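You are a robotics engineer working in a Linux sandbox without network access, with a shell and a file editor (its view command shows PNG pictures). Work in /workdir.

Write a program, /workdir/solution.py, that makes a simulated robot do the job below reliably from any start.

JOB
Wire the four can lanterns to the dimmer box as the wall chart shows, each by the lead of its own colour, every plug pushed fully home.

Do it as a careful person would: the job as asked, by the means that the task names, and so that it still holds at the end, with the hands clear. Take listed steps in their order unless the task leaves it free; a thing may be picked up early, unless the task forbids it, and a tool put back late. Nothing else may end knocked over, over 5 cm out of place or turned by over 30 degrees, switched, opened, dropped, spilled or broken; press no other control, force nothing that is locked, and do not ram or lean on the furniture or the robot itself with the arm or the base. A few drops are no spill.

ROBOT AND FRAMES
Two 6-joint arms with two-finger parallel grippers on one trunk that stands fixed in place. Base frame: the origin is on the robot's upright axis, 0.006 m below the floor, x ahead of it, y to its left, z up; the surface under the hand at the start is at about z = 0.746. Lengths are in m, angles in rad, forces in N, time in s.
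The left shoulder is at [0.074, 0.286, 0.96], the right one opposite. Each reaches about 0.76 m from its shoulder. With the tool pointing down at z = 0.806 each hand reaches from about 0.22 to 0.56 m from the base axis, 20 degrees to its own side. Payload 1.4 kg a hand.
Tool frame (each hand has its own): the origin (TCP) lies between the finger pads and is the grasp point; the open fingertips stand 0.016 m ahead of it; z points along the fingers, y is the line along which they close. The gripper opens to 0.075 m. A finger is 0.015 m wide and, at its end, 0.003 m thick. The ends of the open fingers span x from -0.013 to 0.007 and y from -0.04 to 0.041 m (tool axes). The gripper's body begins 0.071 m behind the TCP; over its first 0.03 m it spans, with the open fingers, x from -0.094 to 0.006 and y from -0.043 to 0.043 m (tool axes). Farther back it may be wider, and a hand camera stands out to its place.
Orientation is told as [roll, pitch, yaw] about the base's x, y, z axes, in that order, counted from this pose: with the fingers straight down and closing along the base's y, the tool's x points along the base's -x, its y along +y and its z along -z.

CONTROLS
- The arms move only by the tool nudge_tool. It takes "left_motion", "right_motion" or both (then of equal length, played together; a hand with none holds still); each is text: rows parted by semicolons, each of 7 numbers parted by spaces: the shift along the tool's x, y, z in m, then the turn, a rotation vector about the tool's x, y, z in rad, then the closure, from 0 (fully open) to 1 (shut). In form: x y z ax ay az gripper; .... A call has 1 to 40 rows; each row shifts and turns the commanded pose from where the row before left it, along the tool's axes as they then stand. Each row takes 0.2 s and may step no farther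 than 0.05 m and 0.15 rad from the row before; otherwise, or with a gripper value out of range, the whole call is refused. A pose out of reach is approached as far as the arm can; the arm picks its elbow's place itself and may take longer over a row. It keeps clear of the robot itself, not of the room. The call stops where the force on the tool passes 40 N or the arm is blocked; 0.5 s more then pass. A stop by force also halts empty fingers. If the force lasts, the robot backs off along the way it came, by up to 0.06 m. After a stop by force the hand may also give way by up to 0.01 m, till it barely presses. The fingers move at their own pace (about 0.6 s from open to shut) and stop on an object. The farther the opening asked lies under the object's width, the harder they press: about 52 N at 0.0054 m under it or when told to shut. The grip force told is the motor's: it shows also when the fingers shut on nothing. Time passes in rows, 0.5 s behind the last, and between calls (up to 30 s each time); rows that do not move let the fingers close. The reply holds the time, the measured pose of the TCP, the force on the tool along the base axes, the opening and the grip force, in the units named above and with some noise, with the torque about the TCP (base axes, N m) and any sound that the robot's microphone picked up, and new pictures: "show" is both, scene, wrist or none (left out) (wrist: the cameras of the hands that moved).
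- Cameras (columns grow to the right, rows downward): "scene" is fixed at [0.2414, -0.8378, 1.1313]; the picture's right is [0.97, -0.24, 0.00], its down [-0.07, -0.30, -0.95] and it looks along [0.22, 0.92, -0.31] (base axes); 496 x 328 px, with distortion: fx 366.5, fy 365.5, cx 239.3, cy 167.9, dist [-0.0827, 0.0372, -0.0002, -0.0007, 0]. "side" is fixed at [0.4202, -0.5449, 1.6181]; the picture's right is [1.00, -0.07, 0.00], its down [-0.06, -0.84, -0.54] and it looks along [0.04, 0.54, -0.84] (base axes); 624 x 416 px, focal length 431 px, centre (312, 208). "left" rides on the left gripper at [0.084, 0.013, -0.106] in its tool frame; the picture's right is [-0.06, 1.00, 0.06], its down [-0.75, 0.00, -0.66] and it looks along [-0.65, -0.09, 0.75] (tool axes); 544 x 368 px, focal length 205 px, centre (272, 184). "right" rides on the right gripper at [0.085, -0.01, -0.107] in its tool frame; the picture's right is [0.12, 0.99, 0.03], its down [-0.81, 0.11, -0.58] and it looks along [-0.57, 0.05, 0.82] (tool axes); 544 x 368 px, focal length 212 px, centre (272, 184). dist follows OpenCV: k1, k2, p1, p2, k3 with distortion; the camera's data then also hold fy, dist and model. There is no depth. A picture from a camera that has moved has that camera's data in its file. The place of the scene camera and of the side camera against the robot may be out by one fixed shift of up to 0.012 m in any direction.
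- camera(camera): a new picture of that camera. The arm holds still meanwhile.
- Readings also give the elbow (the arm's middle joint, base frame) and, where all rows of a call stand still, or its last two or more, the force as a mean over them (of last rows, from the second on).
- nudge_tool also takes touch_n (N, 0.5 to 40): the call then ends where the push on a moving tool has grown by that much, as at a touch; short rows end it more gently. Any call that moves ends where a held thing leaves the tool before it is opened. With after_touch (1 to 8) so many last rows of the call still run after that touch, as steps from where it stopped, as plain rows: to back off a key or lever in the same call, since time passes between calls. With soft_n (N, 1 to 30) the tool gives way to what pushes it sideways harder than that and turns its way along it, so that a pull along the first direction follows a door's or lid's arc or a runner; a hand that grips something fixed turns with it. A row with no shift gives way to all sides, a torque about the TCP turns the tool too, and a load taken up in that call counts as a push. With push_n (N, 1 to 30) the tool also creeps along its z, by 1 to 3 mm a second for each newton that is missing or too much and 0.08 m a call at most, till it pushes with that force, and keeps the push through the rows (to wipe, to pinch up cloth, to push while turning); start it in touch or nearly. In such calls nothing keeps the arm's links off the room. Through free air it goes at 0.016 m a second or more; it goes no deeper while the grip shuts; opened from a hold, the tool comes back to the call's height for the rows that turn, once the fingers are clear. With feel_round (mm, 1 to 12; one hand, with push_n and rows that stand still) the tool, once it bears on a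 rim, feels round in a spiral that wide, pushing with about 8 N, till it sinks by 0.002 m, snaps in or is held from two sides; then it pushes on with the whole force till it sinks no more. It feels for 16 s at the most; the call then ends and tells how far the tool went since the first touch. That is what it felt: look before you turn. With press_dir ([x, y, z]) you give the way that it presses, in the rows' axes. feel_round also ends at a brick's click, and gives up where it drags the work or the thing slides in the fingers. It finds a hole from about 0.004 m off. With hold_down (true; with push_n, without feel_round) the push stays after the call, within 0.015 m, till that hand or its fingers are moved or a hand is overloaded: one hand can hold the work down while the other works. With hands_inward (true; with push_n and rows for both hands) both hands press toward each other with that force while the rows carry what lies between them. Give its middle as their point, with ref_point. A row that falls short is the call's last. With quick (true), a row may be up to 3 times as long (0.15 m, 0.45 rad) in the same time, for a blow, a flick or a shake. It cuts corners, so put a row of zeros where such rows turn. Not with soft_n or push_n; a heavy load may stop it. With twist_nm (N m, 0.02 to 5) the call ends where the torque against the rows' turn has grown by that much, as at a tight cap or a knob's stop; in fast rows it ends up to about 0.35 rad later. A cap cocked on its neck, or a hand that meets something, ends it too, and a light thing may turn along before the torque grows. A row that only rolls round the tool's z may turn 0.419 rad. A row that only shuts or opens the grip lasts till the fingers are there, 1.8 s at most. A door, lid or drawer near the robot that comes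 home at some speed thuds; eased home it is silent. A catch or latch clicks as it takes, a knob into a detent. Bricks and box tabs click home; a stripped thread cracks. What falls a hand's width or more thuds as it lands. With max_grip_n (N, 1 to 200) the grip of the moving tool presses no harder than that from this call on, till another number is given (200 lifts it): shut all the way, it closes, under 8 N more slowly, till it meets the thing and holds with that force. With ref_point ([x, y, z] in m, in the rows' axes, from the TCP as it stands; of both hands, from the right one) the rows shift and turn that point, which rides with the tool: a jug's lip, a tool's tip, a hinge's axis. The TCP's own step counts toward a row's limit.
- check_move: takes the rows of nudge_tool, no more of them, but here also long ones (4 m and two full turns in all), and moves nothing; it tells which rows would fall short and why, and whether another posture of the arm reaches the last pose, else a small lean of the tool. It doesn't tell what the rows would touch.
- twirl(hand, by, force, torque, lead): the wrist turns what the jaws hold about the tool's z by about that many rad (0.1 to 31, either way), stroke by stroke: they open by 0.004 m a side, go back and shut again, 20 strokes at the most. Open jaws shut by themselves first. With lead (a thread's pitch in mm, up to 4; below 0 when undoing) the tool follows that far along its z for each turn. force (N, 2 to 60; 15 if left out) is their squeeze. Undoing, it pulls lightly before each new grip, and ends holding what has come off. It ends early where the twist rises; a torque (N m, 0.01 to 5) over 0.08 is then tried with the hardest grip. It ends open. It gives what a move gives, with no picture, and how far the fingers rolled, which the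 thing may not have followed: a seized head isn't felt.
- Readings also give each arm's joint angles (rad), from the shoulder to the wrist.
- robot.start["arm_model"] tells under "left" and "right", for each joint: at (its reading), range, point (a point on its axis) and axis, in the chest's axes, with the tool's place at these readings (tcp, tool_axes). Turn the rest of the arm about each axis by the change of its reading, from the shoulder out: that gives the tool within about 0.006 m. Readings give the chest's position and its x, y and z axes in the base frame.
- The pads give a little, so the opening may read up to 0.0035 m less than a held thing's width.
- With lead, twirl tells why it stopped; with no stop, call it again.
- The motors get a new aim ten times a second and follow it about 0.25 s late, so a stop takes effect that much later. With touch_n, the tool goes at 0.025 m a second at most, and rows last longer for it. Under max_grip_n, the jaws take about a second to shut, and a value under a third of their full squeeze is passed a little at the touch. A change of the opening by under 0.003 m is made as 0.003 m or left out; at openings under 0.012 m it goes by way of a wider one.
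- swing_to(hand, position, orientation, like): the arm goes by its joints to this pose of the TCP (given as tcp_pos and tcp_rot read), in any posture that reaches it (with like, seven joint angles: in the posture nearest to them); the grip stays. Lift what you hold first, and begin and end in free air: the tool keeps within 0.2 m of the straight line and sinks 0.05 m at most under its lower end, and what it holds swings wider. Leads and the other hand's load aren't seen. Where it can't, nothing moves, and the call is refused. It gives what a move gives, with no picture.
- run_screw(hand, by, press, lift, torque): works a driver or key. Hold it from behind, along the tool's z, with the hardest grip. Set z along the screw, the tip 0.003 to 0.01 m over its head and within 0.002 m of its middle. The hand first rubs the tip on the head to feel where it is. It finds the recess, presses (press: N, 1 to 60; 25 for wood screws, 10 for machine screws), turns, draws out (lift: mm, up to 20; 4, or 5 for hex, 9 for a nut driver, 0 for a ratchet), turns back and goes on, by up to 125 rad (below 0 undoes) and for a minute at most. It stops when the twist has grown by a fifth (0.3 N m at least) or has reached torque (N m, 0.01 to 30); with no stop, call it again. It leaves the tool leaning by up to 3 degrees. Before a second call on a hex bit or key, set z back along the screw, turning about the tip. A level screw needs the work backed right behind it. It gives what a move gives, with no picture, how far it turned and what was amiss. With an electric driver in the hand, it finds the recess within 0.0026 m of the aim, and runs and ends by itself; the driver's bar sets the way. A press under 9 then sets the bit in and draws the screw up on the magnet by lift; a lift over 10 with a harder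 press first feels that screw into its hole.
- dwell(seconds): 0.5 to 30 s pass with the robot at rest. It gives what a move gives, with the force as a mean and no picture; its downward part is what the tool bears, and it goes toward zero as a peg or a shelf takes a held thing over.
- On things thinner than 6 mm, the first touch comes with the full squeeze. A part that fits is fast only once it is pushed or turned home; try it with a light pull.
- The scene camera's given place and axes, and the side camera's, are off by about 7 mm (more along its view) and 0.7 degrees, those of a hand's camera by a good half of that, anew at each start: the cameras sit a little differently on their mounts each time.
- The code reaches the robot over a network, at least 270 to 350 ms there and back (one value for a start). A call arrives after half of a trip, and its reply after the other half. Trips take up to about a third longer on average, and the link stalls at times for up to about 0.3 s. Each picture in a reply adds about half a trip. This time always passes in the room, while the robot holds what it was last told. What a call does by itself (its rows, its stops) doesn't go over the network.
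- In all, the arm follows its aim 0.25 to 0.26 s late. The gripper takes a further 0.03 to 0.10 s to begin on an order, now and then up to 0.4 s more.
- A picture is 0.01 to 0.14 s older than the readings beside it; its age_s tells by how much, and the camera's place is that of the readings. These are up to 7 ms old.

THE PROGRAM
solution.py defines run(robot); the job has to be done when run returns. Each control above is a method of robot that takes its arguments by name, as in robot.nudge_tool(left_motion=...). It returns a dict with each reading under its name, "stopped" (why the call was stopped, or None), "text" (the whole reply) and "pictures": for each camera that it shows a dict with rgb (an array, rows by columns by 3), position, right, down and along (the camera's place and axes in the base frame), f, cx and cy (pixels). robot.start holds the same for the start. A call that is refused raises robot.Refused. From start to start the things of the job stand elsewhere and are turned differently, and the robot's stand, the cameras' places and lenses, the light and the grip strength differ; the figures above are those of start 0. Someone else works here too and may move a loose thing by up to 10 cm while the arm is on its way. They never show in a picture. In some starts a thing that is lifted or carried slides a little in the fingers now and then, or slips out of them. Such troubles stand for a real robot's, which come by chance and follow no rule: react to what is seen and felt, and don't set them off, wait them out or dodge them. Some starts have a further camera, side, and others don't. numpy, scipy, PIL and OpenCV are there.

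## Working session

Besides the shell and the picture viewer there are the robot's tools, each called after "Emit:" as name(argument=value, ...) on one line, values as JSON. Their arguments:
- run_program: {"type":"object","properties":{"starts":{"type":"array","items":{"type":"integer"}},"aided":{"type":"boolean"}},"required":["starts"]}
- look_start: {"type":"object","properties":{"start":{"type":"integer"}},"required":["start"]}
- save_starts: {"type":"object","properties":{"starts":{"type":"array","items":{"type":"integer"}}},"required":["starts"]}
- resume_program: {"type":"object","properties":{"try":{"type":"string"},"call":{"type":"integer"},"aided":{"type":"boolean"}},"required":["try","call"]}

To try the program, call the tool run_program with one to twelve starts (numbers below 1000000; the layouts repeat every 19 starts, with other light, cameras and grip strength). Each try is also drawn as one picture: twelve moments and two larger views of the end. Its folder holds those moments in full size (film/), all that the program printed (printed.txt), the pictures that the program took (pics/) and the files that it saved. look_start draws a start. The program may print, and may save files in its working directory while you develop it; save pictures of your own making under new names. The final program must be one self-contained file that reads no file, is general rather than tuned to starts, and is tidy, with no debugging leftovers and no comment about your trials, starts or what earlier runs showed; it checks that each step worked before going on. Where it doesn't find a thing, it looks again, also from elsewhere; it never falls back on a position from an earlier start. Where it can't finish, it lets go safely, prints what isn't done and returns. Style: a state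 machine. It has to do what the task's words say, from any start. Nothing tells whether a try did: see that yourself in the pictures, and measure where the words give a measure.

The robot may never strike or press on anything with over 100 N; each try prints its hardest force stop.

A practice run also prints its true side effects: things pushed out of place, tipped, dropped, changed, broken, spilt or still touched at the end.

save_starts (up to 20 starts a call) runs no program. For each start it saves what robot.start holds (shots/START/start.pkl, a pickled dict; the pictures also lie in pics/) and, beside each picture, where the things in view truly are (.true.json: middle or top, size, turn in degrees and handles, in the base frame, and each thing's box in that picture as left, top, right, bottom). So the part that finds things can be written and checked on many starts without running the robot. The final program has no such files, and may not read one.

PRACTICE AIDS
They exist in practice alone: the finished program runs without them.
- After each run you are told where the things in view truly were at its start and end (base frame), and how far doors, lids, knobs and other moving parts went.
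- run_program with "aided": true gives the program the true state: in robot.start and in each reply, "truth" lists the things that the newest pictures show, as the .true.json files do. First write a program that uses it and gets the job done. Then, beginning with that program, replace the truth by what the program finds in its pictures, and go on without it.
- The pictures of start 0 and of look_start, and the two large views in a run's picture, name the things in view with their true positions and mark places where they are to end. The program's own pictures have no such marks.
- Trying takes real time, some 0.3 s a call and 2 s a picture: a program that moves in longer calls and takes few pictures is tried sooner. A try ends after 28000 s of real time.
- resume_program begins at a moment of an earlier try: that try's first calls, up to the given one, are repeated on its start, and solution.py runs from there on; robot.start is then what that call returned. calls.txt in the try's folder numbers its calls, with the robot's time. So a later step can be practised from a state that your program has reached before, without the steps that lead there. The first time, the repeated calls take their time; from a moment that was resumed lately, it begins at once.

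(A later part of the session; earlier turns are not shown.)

View /workdir/view/a.png

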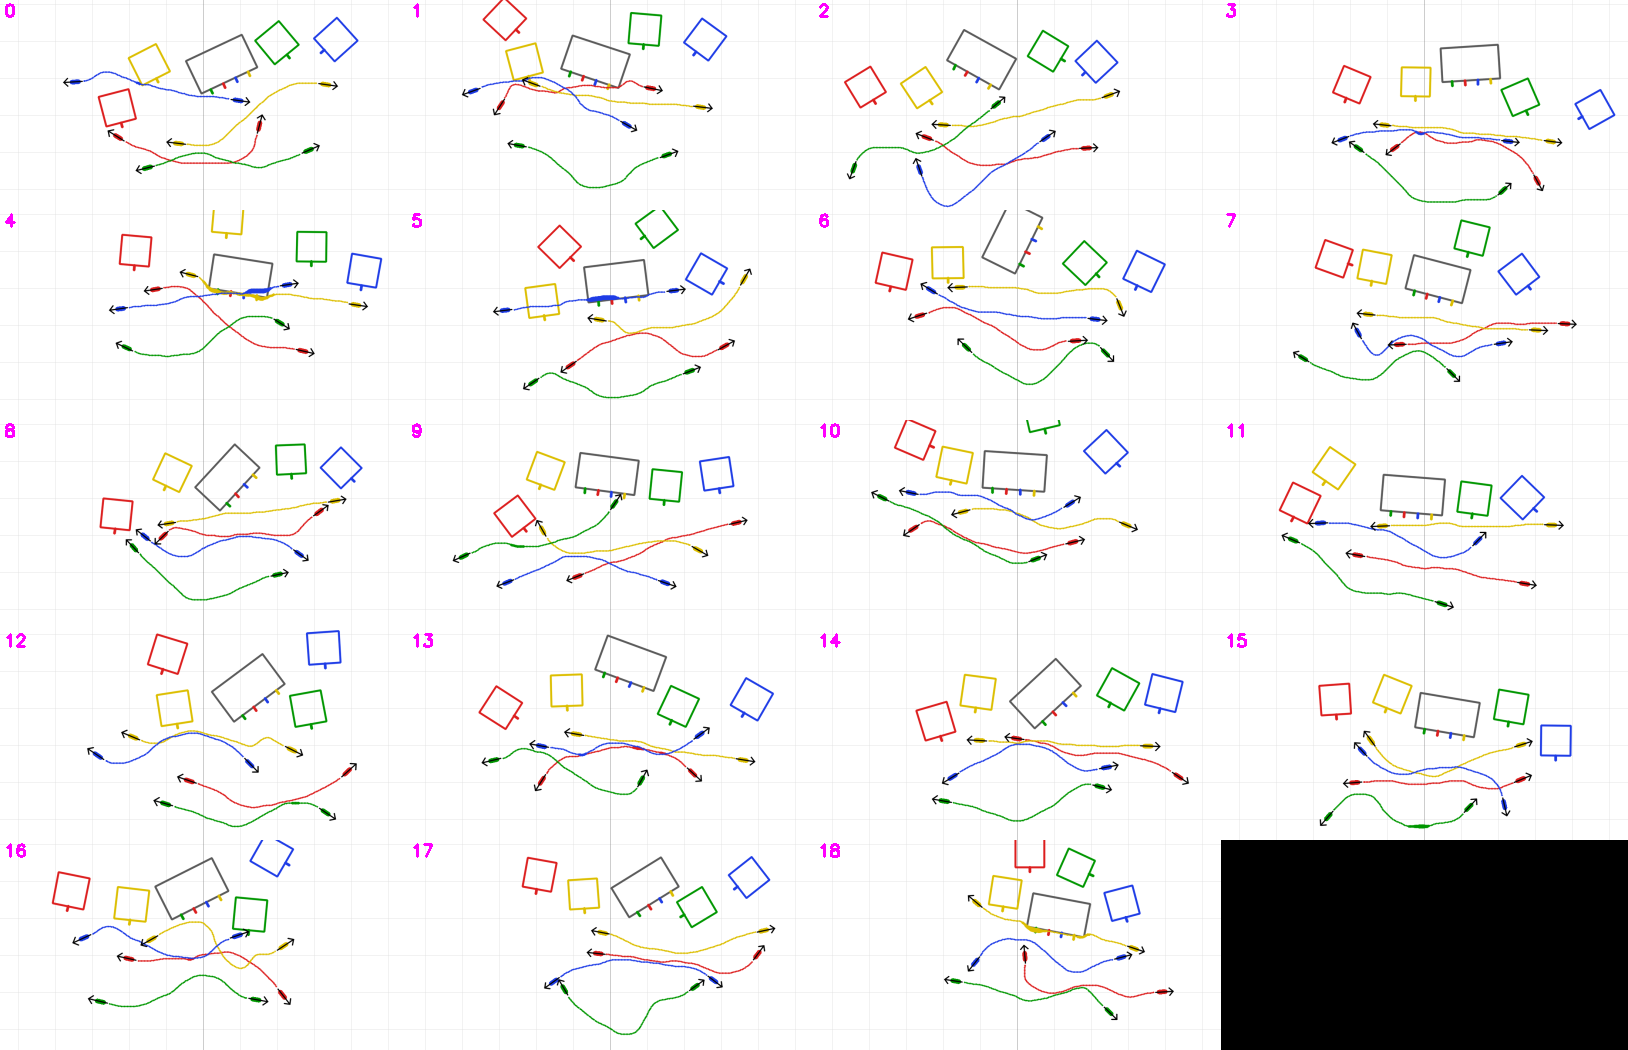

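```bash
cd /workdir; wc -l src/*; cat src/p0_head.py src/p1_geometry.py
```

```text
    26 src/p0_head.py
   144 src/p1_geometry.py
   251 src/p2_vision.py
   230 src/p3_things.py
   425 src/p4_scene.py
   131 src/p5_arm.py
   368 src/p6_planner.py
   410 src/p7_machine.py
  1985 total
"""Wires the four can lanterns to the dimmer box as the wall chart shows.

The hand cameras survey the table, which also calibrates the arms, and read the chart. A state machine
then takes one plug after the other by its sides, lines it up with its socket by sight and works it in
with a twisting push until it snaps home. A lantern is set aside only where the hand needs the room.

Poses are 4 x 4 matrices in the base frame. Lengths are in m, angles in rad, forces in N.
"""
import copy
import itertools
from collections import Counter, namedtuple
from dataclasses import dataclass, replace
from enum import Enum, auto

import cv2
import numpy as np
from scipy import ndimage, sparse
from scipy.spatial.transform import Rotation

COLOURS = ("red", "yellow", "green", "blue")
HANDS = ("left", "right")
X, Y, Z = np.eye(3)


class Setback(Exception):
    """A step did not work. The state machine frees the hands, looks again and plans anew."""
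# ---------------------------------------------------------------- poses and kinematics

SIDE = {"left": 1, "right": -1}
JOINT_LOW = np.array([-2.583, -1.536, 0.035, -1.536, 0.035, -2.059])
JOINT_HIGH = np.array([3.019, 2.059, 3.054, 1.536, 3.107, 2.059])
FLANGE = np.array([[0, 0, 1, 0.1663], [0, 1, 0, 0], [-1, 0, 0, -0.044], [0, 0, 0, 1]])
FINGERS_DOWN = np.diag([-1.0, 1, -1, 1])


def length(vectors):
    return np.linalg.norm(vectors, axis=-1)


def unit(vectors):
    return vectors / (length(vectors)[..., None] + 1e-12)


def wrap(angle):
    return (angle + np.pi) % (2 * np.pi) - np.pi


def shift(by):
    pose = np.tile(np.eye(4), np.shape(by)[:-1] + (1, 1))
    pose[..., :3, 3] = by
    return pose


def turn(axis, angle):
    i, j = {"x": (1, 2), "y": (2, 0), "z": (0, 1)}[axis]
    pose = np.tile(np.eye(4), np.shape(angle) + (1, 1))
    pose[..., i, i] = pose[..., j, j] = np.cos(angle)
    pose[..., j, i] = np.sin(angle)
    pose[..., i, j] = -pose[..., j, i]
    return pose


def spin(vector, about=(0, 0, 0)):
    """A turn by a rotation vector round a point."""
    pose = np.eye(4)
    pose[:3, :3] = Rotation.from_rotvec(vector).as_matrix()
    return shift(about) @ pose @ shift(np.negative(about))


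def rotation_of(pose):
    return Rotation.from_matrix(pose[..., :3, :3]).as_rotvec()


def place_of(pose):
    return pose[..., :3, 3]


def heading_of(pose):
    return np.arctan2(pose[..., 1, 0], pose[..., 0, 0])


def level(place, heading):
    return shift(place) @ turn("z", heading)


def apply(pose, points):
    """Points given in a pose's axes, told in the axes that the pose is given in."""
    turned = np.asarray(points) @ np.swapaxes(pose[..., :3, :3], -1, -2)
    return turned + (place_of(pose)[..., None, :] if np.ndim(points) > 1 else place_of(pose))


def tool_pose(place, heading, lean, roll=0.0):
    """The tool with its fingers leaning forward from straight down, rolled about its heading."""
    return level(place, heading) @ turn("x", roll) @ turn("y", -lean) @ FINGERS_DOWN


def chain(hand, q):
    """The tool's pose, and a point on each joint's axis with the direction of that axis."""
    s = -SIDE[hand]
    joints = (((0.06, -0.3 * s, 0.96), "z", s, 0), ((0.02, 0, 0), "y", 1, 0),
              ((0, 0, 0.264), "y", 1, np.pi / 2), ((0.245, 0, 0.06), "y", 1, 0),
              ((0.074, 0, 0), "z", -s, np.pi / 2), ((0, 0, 0), "x", s, 0))
    pose, points, axes = np.eye(4), [], []
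    for i, (link, axis, sign, zero) in enumerate(joints):
        pose = pose @ shift(link) @ turn(axis, sign * (q[..., i] - zero))
        points.append(place_of(pose))
        axes.append(sign * pose[..., :3, "xyz".index(axis)])
    return pose @ FLANGE, np.stack(points, -2), np.stack(axes, -2)


def forward(hand, q):
    return chain(hand, q)[0]


def inverse(hand, pose):
    """The joint angles for a tool pose; NaN where it is too far."""
    s = -SIDE[hand]
    wrist = pose @ np.linalg.inv(FLANGE)
    x, y, z = np.moveaxis(place_of(wrist) - (0.06, -0.3 * s, 0.96), -1, 0)
    swing = np.arctan2(y, x)
    m = turn("z", -swing) @ wrist
    yaw = np.arcsin(np.clip(m[..., 1, 0], -1, 1))
    pitch = np.arctan2(-m[..., 2, 0], m[..., 0, 0])
    roll = np.arctan2(-m[..., 1, 2], m[..., 1, 1])
    out, up = np.hypot(x, y) - 0.02 - 0.074 * np.cos(pitch), z + 0.074 * np.sin(pitch)
    upper, fore = 0.264, np.hypot(0.245, 0.06)
    cosine = (out ** 2 + up ** 2 - upper ** 2 - fore ** 2) / (2 * upper * fore)
    bend = np.arccos(np.where(abs(cosine) < 1, cosine, np.nan))
    shoulder = np.arctan2(out, up) - np.arctan2(fore * np.sin(bend), upper + fore * cosine)
    elbow = bend + np.arctan2(0.06, 0.245)
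    return np.stack([s * swing, shoulder, elbow, pitch - shoulder - elbow + np.pi / 2,
                     np.pi / 2 - s * yaw, s * roll], -1)


def slack_of(q):
    """How far the joints are from their ends and the elbow from being stretched straight."""
    ends = np.minimum(q - JOINT_LOW, JOINT_HIGH - q).min(-1)
    return np.nan_to_num(np.minimum(ends, q[..., 2] - 0.45), nan=-1.0)


def jacobian(hand, q, point):
    """How a point that rides with the tool shifts and turns with each joint."""
    _, pivots, axes = chain(hand, q)
    return np.concatenate([np.cross(axes, np.asarray(point)[..., None, :] - pivots), axes], -1)


def gripper_hulls(opening):
    """Points on the two fingers, the gripper's body and its motors, in the tool's axes."""
    depth = np.array([0.016, 0.006, -0.005, -0.017, -0.029, -0.04, -0.053, -0.066])
    knots = [-0.066, -0.04, -0.005, 0.016]
    front = np.interp(depth, knots, [-0.088, -0.058, -0.03, -0.011])
    thick = np.interp(depth, knots, [0.027, 0.02, 0.008, 0.003])
    finger = np.array([(x, opening / 2 + y, z) for z, edge, wide in zip(depth, front, thick)
                       for x in np.linspace(edge, 0.005, 2 + int(-edge / 0.022))
                       for y in ((0, wide) if x in (edge, 0.005) else (wide,))])
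    body = [(x, y, z) for x in np.linspace(-0.094, 0.006, 5) for y in np.linspace(-0.045, 0.045, 5)
            for z in (-0.071, -0.1) if abs(y) > 0.04 or abs(x + 0.044) > 0.04]
    motors = [(-0.044 + r * np.cos(a), r * np.sin(a), z) for a in np.arange(8) * np.pi / 4
              for r, z in ((0.032, -0.1), (0.032, -0.125), (0.042, -0.155), (0.042, -0.19))]
    return [finger, finger * (1, -1, 1), np.array(body), np.array(motors)]


def arm_hulls(hand, q, opening, mount):
    """Points on each part of the gripper, on the camera and its stalk, and on the forearm."""
    tool, pivots, _ = chain(hand, q)
    camera = apply(mount, list(itertools.product((-0.014, 0.014), (-0.014, 0.014), (-0.032, -0.004))))
    stalk = np.linspace(camera.mean(0), (-0.02, 0, -0.135), 7)
    bone = np.linspace(pivots[..., 2, :], pivots[..., 3, :], 4, axis=-2)
    forearm = np.concatenate([bone + 0.045 * way for way in (X, Y, Z, -X, -Y, -Z)], -2)
    return [apply(tool, hull) for hull in (*gripper_hulls(opening), np.vstack([camera, stalk]))] + [forearm]
```

```bash
cd /workdir; cat src/p7_machine.py
```

```text
# ---------------------------------------------------------------- the state machine

# Where the right hand looks from (place, heading, lean); the left hand mirrors them.
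REST = ((0.3, -0.43, 0.98), 0.35, 0.15)
OVERVIEWS = (((0.25, -0.21, 0.96), 0, -0.12), ((0.47, -0.24, 0.98), 1.2, 0.2), REST)
MORE_VIEWS = (((0.45, -0.36, 1.04), 0, 0.3), ((0.45, -0.14, 1.04), 0.1, 0.35), ((0.35, -0.13, 0.9), 0.1, 0.6))
SURVEY_VIEWS = (*MORE_VIEWS[:2], ((0.42, -0.16, 1.0), 0, 0.85), MORE_VIEWS[2], ((0.27, -0.17, 0.97), 0, 0), REST,
                ((0.33, -0.45, 0.92), 0.5, 0.45))
CHART_VIEWS = (((0.44, -0.1, 1.09), 0.05, 1.05), ((0.42, -0.25, 1.07), 0.1, 0.85), ((0.47, -0.05, 1.13), 0.2, 1.25))

# The push on a plug, onward and downward; the downward part keeps the socket's holder from sliding away.
PUSHES = np.array([(3, 2), (4.5, 3.5), (6, 7.5), (9, 12), (11, 15), (14, 18), (17, 21), (20, 22), (24, 22), (27, 20)])
ASIDES = (0, 0.003, -0.003)  # where the pin feels for the hole, one try after the other
SHORT, LOOSE = 0.0035, 0.012  # from what gap on a plug is not home, and not in its socket at all
MOST_ERRANDS, MOST_SETBACKS = 45, 25


class State(Enum):
    SURVEY = auto()
    READ_CHART = auto()
    LOOK = auto()
    CHOOSE = auto()
    LIFT_LANTERN = auto()
    PICK = auto()
    REGRIP = auto()
    LINE_UP = auto()
    FIND_HOLE = auto()
    PUSH_HOME = auto()
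    BACK_OFF = auto()
    LAY = auto()
    LOWER = auto()
    LET_GO = auto()
    RECOVER = auto()
    FINISH = auto()


class Wiring:
    """The job. Each state is the method of its name, which checks its step and gives the next state."""

    def __init__(self, robot):
        self.robot, self.scene = robot, Scene(table=0.741)
        self.planner = Planner(self.scene)
        self.arms = {hand: Arm(robot, hand, self.scene) for hand in HANDS}
        self.errand = self.mouth = self.failed = None
        self.gripped = None  # the pose of what is held, in the tool's axes, as it was taken
        self.slides = []  # how far the pictures since have shown it to be from there
        self.setbacks = self.errands = self.misses = self.fruitless = 0

    def run(self):
        state = State.SURVEY
        while state:
            try:
                state = getattr(self, state.name.lower())()
            except (Setback, self.robot.Refused) as setback:
                print(f"{state.name}: {setback}")
                self.failed, self.setbacks = state, self.setbacks + 1
                state = State.RECOVER if self.setbacks < MOST_SETBACKS + 5 else State.FINISH

    # -- moving and looking

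    @property
    def arm(self):
        return self.arms[self.errand.hand]

    def view(self, arm):
        other = next(one for one in self.arms.values() if one is not arm)
        hulls = arm_hulls(other.hand, other.q, other.opening, self.scene.mounts[other.hand])
        picture = self.robot.camera(camera=arm.hand)["pictures"][arm.hand]
        return self.scene.set_camera(View(picture, arm.hand, arm.readings, arm.opening, hulls))

    def glance(self):
        """A view from the working hand, in which everything must still stand where it stood."""
        scene, errand, view = self.scene, self.errand, self.view(self.arm)
        holder = scene.holder(errand.socket) if errand.socket and self.gripped is not None else None
        if scene.update([view], (errand.thing, holder)):
            raise Setback("something has been moved")
        return view

    def felt(self, view, pose):
        """A pose seen in the newest view, as the arm's own readings would have it."""
        return self.arm.tool @ np.linalg.inv(view.tool) @ pose

    def travel(self, arm, pose):
        """Brings an empty hand to a pose by a free way."""
        arm.follow(self.planner.route(arm.hand, arm.q, arm.solve(pose), arm.opening, self.scene.obstacles()), 0.04)

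    def viewpoint(self, hand, spot):
        (x, y, z), heading, lean = spot
        return tool_pose((x, -SIDE[hand] * y, z), -SIDE[hand] * heading, lean)

    def in_turn(self):
        """The arms, the one that is more in the other's way first."""
        return sorted(self.arms.values(), key=lambda arm: SIDE[arm.hand] * place_of(arm.tool)[1])

    def tour(self, spots):
        """Each hand in turn takes a picture from each spot and goes back to rest."""
        views = []
        for arm in self.in_turn():
            for spot in spots:
                self.travel(arm, self.viewpoint(arm.hand, spot))
                views.append(self.view(arm))
            self.rest(arm)
        return views

    def rest(self, arm):
        pose = self.viewpoint(arm.hand, REST)
        if length(place_of(pose - arm.tool)) > 0.03:
            self.travel(arm, pose)

    # -- holding

    @property
    def held(self):
        """The pose of what is held, in the tool's axes."""
        rise, pitch = np.median(self.slides[-3:] or [(0, 0)], 0)
        return self.gripped @ shift(rise * Z) @ turn("y", pitch)

    @property
    def holding(self):
        least, most = self.errand.thing.WIDTHS
        return least < self.arm.opening < most

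    def check_hold(self, view=None):
        thing = self.errand.thing
        if not self.holding:
            raise Setback(f"the {thing} is not in the hand")
        if view:
            slide = self.scene.held_plug(view, thing.colour, self.gripped)
            if slide is None:
                raise Setback(f"the {thing} is not held well")
            self.slides.append(slide)

    def close_in(self, pose):
        """Opens the hand, brings it to this pose near the errand's thing, and tells where that is."""
        scene, thing = self.scene, self.errand.thing
        self.arm.set_fingers(self.errand.opening)
        self.travel(self.arm, pose)
        view = self.glance()
        if isinstance(thing, Plug):
            thing.expect(NEARBY)
            seen, sought = agreement(scene.refine([view], [*scene.standing, thing], (0.008, 0.004, 0.002)), thing)
            if seen < max(6, 0.4 * sought):
                raise Setback(f"the {thing} is not where it was")
        return self.felt(view, thing.pose)

    def grasp(self, pose, sink):
        """Brings the fingers down astride a plug or a lead, again if they land off it, and shuts them."""
        arm, errand = self.arm, self.errand
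        target = shift(-sink * Z) @ pose @ errand.grip
        for _ in range(4):
            arm.move(shift(0.021 * Z) @ target, target, stride=0.01)
            off = errand.grip @ np.linalg.inv(arm.tool) @ pose
            if (abs(place_of(off) - 0.0007 * X) < (0.004, errand.opening / 2 - 0.005, 0.0065)).all():
                break
            target = shift(0.7 * pose[:3, :2] @ place_of(off)[:2]) @ target
        else:
            raise Setback(f"the fingers do not get astride the {errand.thing}")
        self.shut(np.linalg.inv(errand.grip) @ shift(place_of(off) * X) @ turn("y", rotation_of(off)[1]))

    def shut(self, gripped):
        self.gripped, self.slides = gripped, []
        self.arm.set_fingers(0, self.errand.thing.SQUEEZE)
        self.check_hold()

    def carry(self, pose):
        """Brings the hand with what it holds to a pose by a free way."""
        scene, arm, thing = self.scene, self.arm, self.errand.thing
        floor, tether = (0, None) if isinstance(thing, Lantern) else (0.025, scene.lead_from(thing)[-1])
        route = self.planner.route(arm.hand, arm.q, arm.solve(pose), arm.opening, scene.obstacles(thing),
                                   apply(self.held, thing.footprint()), floor, tether)
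        arm.follow(route, 0.025, wary=tether is not None)
        self.check_hold()

    # -- plugging

    @property
    def tip(self):
        return apply(self.held, Plug.TIP * self.scene.scale * X)

    def reached(self):
        """Where the held plug's tip is, in the axes of the socket's mouth."""
        return apply(np.linalg.inv(self.mouth) @ self.arm.tool, self.tip)

    def in_hole(self):
        ahead, aside, above = self.reached()
        return np.hypot(aside, min(0, above)) < 0.006 + max(0, ahead - 0.006)

    def plug_at(self, ahead, above=0.0, twist=0.0):
        """The tool's pose that brings the held plug's tip so far ahead of and above the socket's mouth."""
        plug = plug_before(self.mouth, self.scene.scale, ahead, above, self.errand.roll + twist)
        return plug @ np.linalg.inv(self.held)

    def twist(self, before, after):
        """Rolls the plug to and fro where it is, while the push on it goes from one value to another."""
        ahead, *off = self.reached()
        poses = shift(self.mouth[:3, 1:3] @ off) @ self.plug_at(ahead, 0, TWIST * np.sin(np.arange(19) * np.pi / 3))
        pushes = before + np.outer(np.arange(1, 20).clip(0, 4) / 4, after - before)
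        self.arm.press(poses, self.tip, pushes @ [self.mouth[:3, 0], -Z])

    # -- the states

    def survey(self):
        scene = self.scene
        firsts = {hand: View(self.robot.start["pictures"][hand], hand, arm.readings, arm.opening, [])
                  for hand, arm in self.arms.items() if hand not in scene.mounts}
        scene.mounts.update({hand: first.mount for hand, first in firsts.items()})
        for arm in self.in_turn() if firsts else ():
            arm.reset_aim()
            self.rest(arm)
            scene.mounts[arm.hand] = true_mount([firsts[arm.hand], self.view(arm)])
            arm.set_fingers(0)
        if not scene.survey(self.tour(MORE_VIEWS + LOW_VIEWS[:1] + OVERVIEWS + LOW_VIEWS[1:])):
            raise Setback("the lanterns and the box were not all found")
        return State.LOOK if scene.chart else State.READ_CHART

    def read_chart(self):
        votes = np.zeros((4, 4))
        for spot in CHART_VIEWS:
            votes += sum(chart_votes(view, self.scene.table) for view in self.tour([spot]))
            (second, _), (first, order) = sorted((votes[range(4), order].sum(), order)
                                                 for order in itertools.permutations(range(4)))[-2:]
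            if first > second + 0.3:
                self.scene.chart = {colour: place + 1 for colour, place in zip(COLOURS, order)}
                print("The chart shows these outlets:", self.scene.chart)
                return State.LOOK
        raise Setback("the chart could not be read")

    def look(self):
        scene, views = self.scene, []
        for spots in (OVERVIEWS, MORE_VIEWS):
            views += self.tour(spots)
            moved, gaps = scene.update(views, scene.standing), scene.gaps(views)
            scene.spot_plugs(views)
            doubt = moved or self.fruitless or max(gaps.values(), default=0) > SHORT
            if len(scene.plugs) == len(scene.pending) and not doubt:
                break
        scene.shallow = {socket: gap for socket, gap in gaps.items() if SHORT < gap <= LOOSE}
        for socket in (socket for socket, gap in gaps.items() if gap > LOOSE):
            del scene.seated[socket]
            scene.spot_plugs(views)
        scene.refine(views, scene.standing + scene.plugs, (0.005, 0.003))
        scene.trace_leads(views)
        for arm in self.arms.values():
            arm.reset_aim()
        return State.CHOOSE

    def choose(self):
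        scene = self.scene
        if not (scene.pending or scene.shallow) or self.errands >= MOST_ERRANDS or self.setbacks >= MOST_SETBACKS:
            return State.FINISH
        self.errand = self.planner.next_errand()
        if not self.errand:
            self.fruitless += 1
            return State.LOOK if self.fruitless < 3 else State.FINISH
        self.errands, self.misses, self.fruitless = self.errands + 1, 0, 0
        if isinstance(self.errand.thing, Lantern):
            return State.LIFT_LANTERN
        return State.REGRIP if self.errand.socket in scene.seated else State.PICK

    def lift_lantern(self):
        arm, lantern, grip = self.arm, self.errand.thing, self.errand.grip
        self.planner.failures[lantern.colour] += 0.5
        pose = self.close_in(lantern.pose @ grip @ CAN_APPROACH)
        arm.move(pose @ grip @ shift(-0.05 * Z), pose @ grip)
        self.shut(np.linalg.inv(grip))
        self.gripped = np.linalg.inv(arm.tool) @ pose
        arm.bear(Lantern.WEIGHT)
        arm.move(shift(LIFT * Z) @ pose @ np.linalg.inv(self.held), stride=0.01)
        self.check_hold()
        return State.LAY

    def pick(self):
        arm, errand, thing = self.arm, self.errand, self.errand.thing
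        attempt = thing.whereabouts, arm.hand
        self.planner.failures[attempt] += 0.5
        pose = self.close_in(shift(HOVER * Z) @ thing.pose @ errand.grip)
        self.grasp(level(place_of(pose), heading_of(pose) + errand.skew), sink=0.004)
        arm.move(shift(HOVER * Z) @ arm.tool, stride=0.02)
        self.check_hold(self.view(arm) if errand.socket else None)
        if not errand.socket:
            return State.LAY
        cost, errand.roll = self.planner.entry(errand.socket, arm.hand, np.linalg.inv(self.held), thing)
        if np.isinf(cost):
            raise Setback(f"the {thing} sits too awry in the hand")
        self.planner.failures[attempt] -= 0.5
        return State.LINE_UP

    def regrip(self):
        scene, errand, socket = self.scene, self.errand, self.errand.socket
        self.planner.failures[socket, errand.hand] += 0.5
        pose = self.close_in(shift(HOVER * Z) @ errand.thing.pose @ errand.grip @ shift(-0.02 * Z))
        self.mouth = pose @ np.linalg.inv(errand.thing.pose) @ scene.socket_pose(socket)
        self.grasp(level(place_of(pose), heading_of(self.mouth)) @ turn("x", errand.roll), sink=0)
        return State.PUSH_HOME

    def line_up(self):
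        scene, arm, socket = self.scene, self.arm, self.errand.socket
        self.planner.failures[socket, arm.hand] += 0.15
        self.mouth, off = scene.socket_pose(socket), np.zeros(3)
        for move, stop in zip((self.carry, arm.move, arm.move), APPROACH):
            move(self.plug_at(*stop))
            view = self.glance()
            self.check_hold(view)
            off = scene.socket_seen(view, socket, off)
            self.mouth = self.felt(view, shift(off) @ scene.socket_pose(socket)) @ shift(ASIDES[self.misses] * Y)
        return State.FIND_HOLE

    def find_hole(self):
        """Draws the pin down the socket's face, swaying it lightly, so that it catches in the hole."""
        sway = np.append(np.resize([2.3, 2.3, -2.3, -2.3], 23), 0)
        self.arm.snapped = False
        self.arm.press(self.plug_at(0, np.linspace(0.007, -0.011, len(sway))), self.tip,
                       PUSHES[0, 0] * self.mouth[:3, 0] + np.outer(sway, self.mouth[:3, 1]))
        if self.in_hole():
            self.twist(*PUSHES[:2])
        return State.PUSH_HOME if self.in_hole() else State.BACK_OFF

    def push_home(self):
        """Pushes ever harder till the plug snaps in, and once more so that it is fully home."""
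        scene, arm, socket = self.scene, self.arm, self.errand.socket
        scene.seated[socket] = self.errand.roll
        for before, after in itertools.pairwise(PUSHES[1:]):
            snapped = arm.snapped
            self.twist(before, after)
            if snapped:
                break
            view = self.view(arm)
            scene.misplaced([view], [scene.holder(socket)])
            self.mouth = self.felt(view, scene.socket_pose(socket))
            if not (arm.snapped or self.in_hole()):
                del scene.seated[socket]
                return State.BACK_OFF
        arm.snapped = False
        return State.LET_GO

    def back_off(self):
        arm = self.arm
        arm.bear(0)
        ahead, *off = self.reached()
        poses = self.plug_at(ahead - np.arange(1, 7) * 0.004, 0, np.resize([TWIST, -TWIST, 0], 6))
        arm.move(*shift(self.mouth[:3, 1:3] @ off) @ poses)
        self.misses += 1
        if self.misses == len(ASIDES):
            raise Setback(f"the {self.errand.thing} does not find its socket")
        return State.LINE_UP

    def lay(self):
        thing = self.errand.thing
        pose = self.errand.goal @ np.linalg.inv(self.held)
        self.carry(shift((LIFT if isinstance(thing, Lantern) else HOVER) * Z) @ pose)
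        self.arm.move(shift(-0.005 * Z) @ pose, stride=0.01)
        return State.LET_GO

    def lower(self):
        """Brings what is held straight down as far as there is room."""
        scene, arm, thing = self.scene, self.arm, self.errand.thing
        drop = place_of(arm.tool @ self.held)[2] - scene.table - thing.rest + 0.004
        q = inverse(arm.hand, raised(np.linspace(0, -drop, 30), arm.tool)[:, 0])
        room = self.planner.room(arm.hand, q, arm.opening, scene.obstacles(thing), apply(self.held, thing.footprint()))
        arm.follow(q[np.minimum.accumulate(room) >= min(room[0], 0)], 0.015)
        return State.LET_GO

    def let_go(self):
        scene, arm, thing = self.scene, self.arm, self.errand.thing
        holding = self.holding
        arm.bear(0)
        pose, self.gripped = arm.tool @ self.held, None
        if holding:
            thing.pose = level((*place_of(pose)[:2], scene.table + thing.rest), heading_of(pose))
        scene.plugs = [plug for plug in scene.plugs if plug is not thing]
        if isinstance(thing, Lantern):
            arm.set_fingers(WIDEST)
            arm.move(arm.tool @ CAN_APPROACH)
        else:
            arm.set_fingers(RELEASE)
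            arm.move(shift(0.02 * Z) @ arm.tool @ shift(-0.015 * Z))
        return State.LOOK

    def recover(self):
        """Frees the hand: a plug is left in its socket, all else is laid where it can be taken again."""
        scene, errand = self.scene, self.errand
        for arm in (arm for arm in self.arms.values() if not arm.weight):
            arm.reset_aim()
        if self.gripped is None:
            return State.FINISH if self.setbacks >= MOST_SETBACKS else State.LOOK if scene.chart else State.SURVEY
        if errand.socket in scene.seated or self.failed == State.LOWER or self.arm.opening < Piece.WIDTHS[0]:
            return State.LET_GO
        if self.failed in (State.PICK, State.LAY) or not self.holding or not errand.socket:
            return State.LOWER
        scene.leads[errand.thing.colour] = scene.drape(errand.thing, self.arm.tool @ self.held)
        source, errand.thing.pose = errand.thing.pose, self.arm.tool @ self.held
        berth = self.planner.carrying([errand], *self.planner.berths(errand.thing))
        self.errand = berth or replace(errand, goal=source, socket=None)
        return State.LAY

    def finish(self):
        for arm in self.in_turn():
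            try:
                arm.set_fingers(max(RELEASE, min(arm.opening + 0.015, WIDEST)))
                self.rest(arm)
            except (Setback, self.robot.Refused) as setback:
                print(f"The {arm.hand} hand is not clear: {setback}")
        for socket in (*self.scene.pending, *self.scene.shallow):
            print(f"Not done: the {socket.colour} lead is not home in the {'box' if socket.on_box else 'lantern'}.")
        if not (self.scene.pending or self.scene.shallow):
            print("All four lanterns are wired.")


def run(robot):
    Wiring(robot).run()
```

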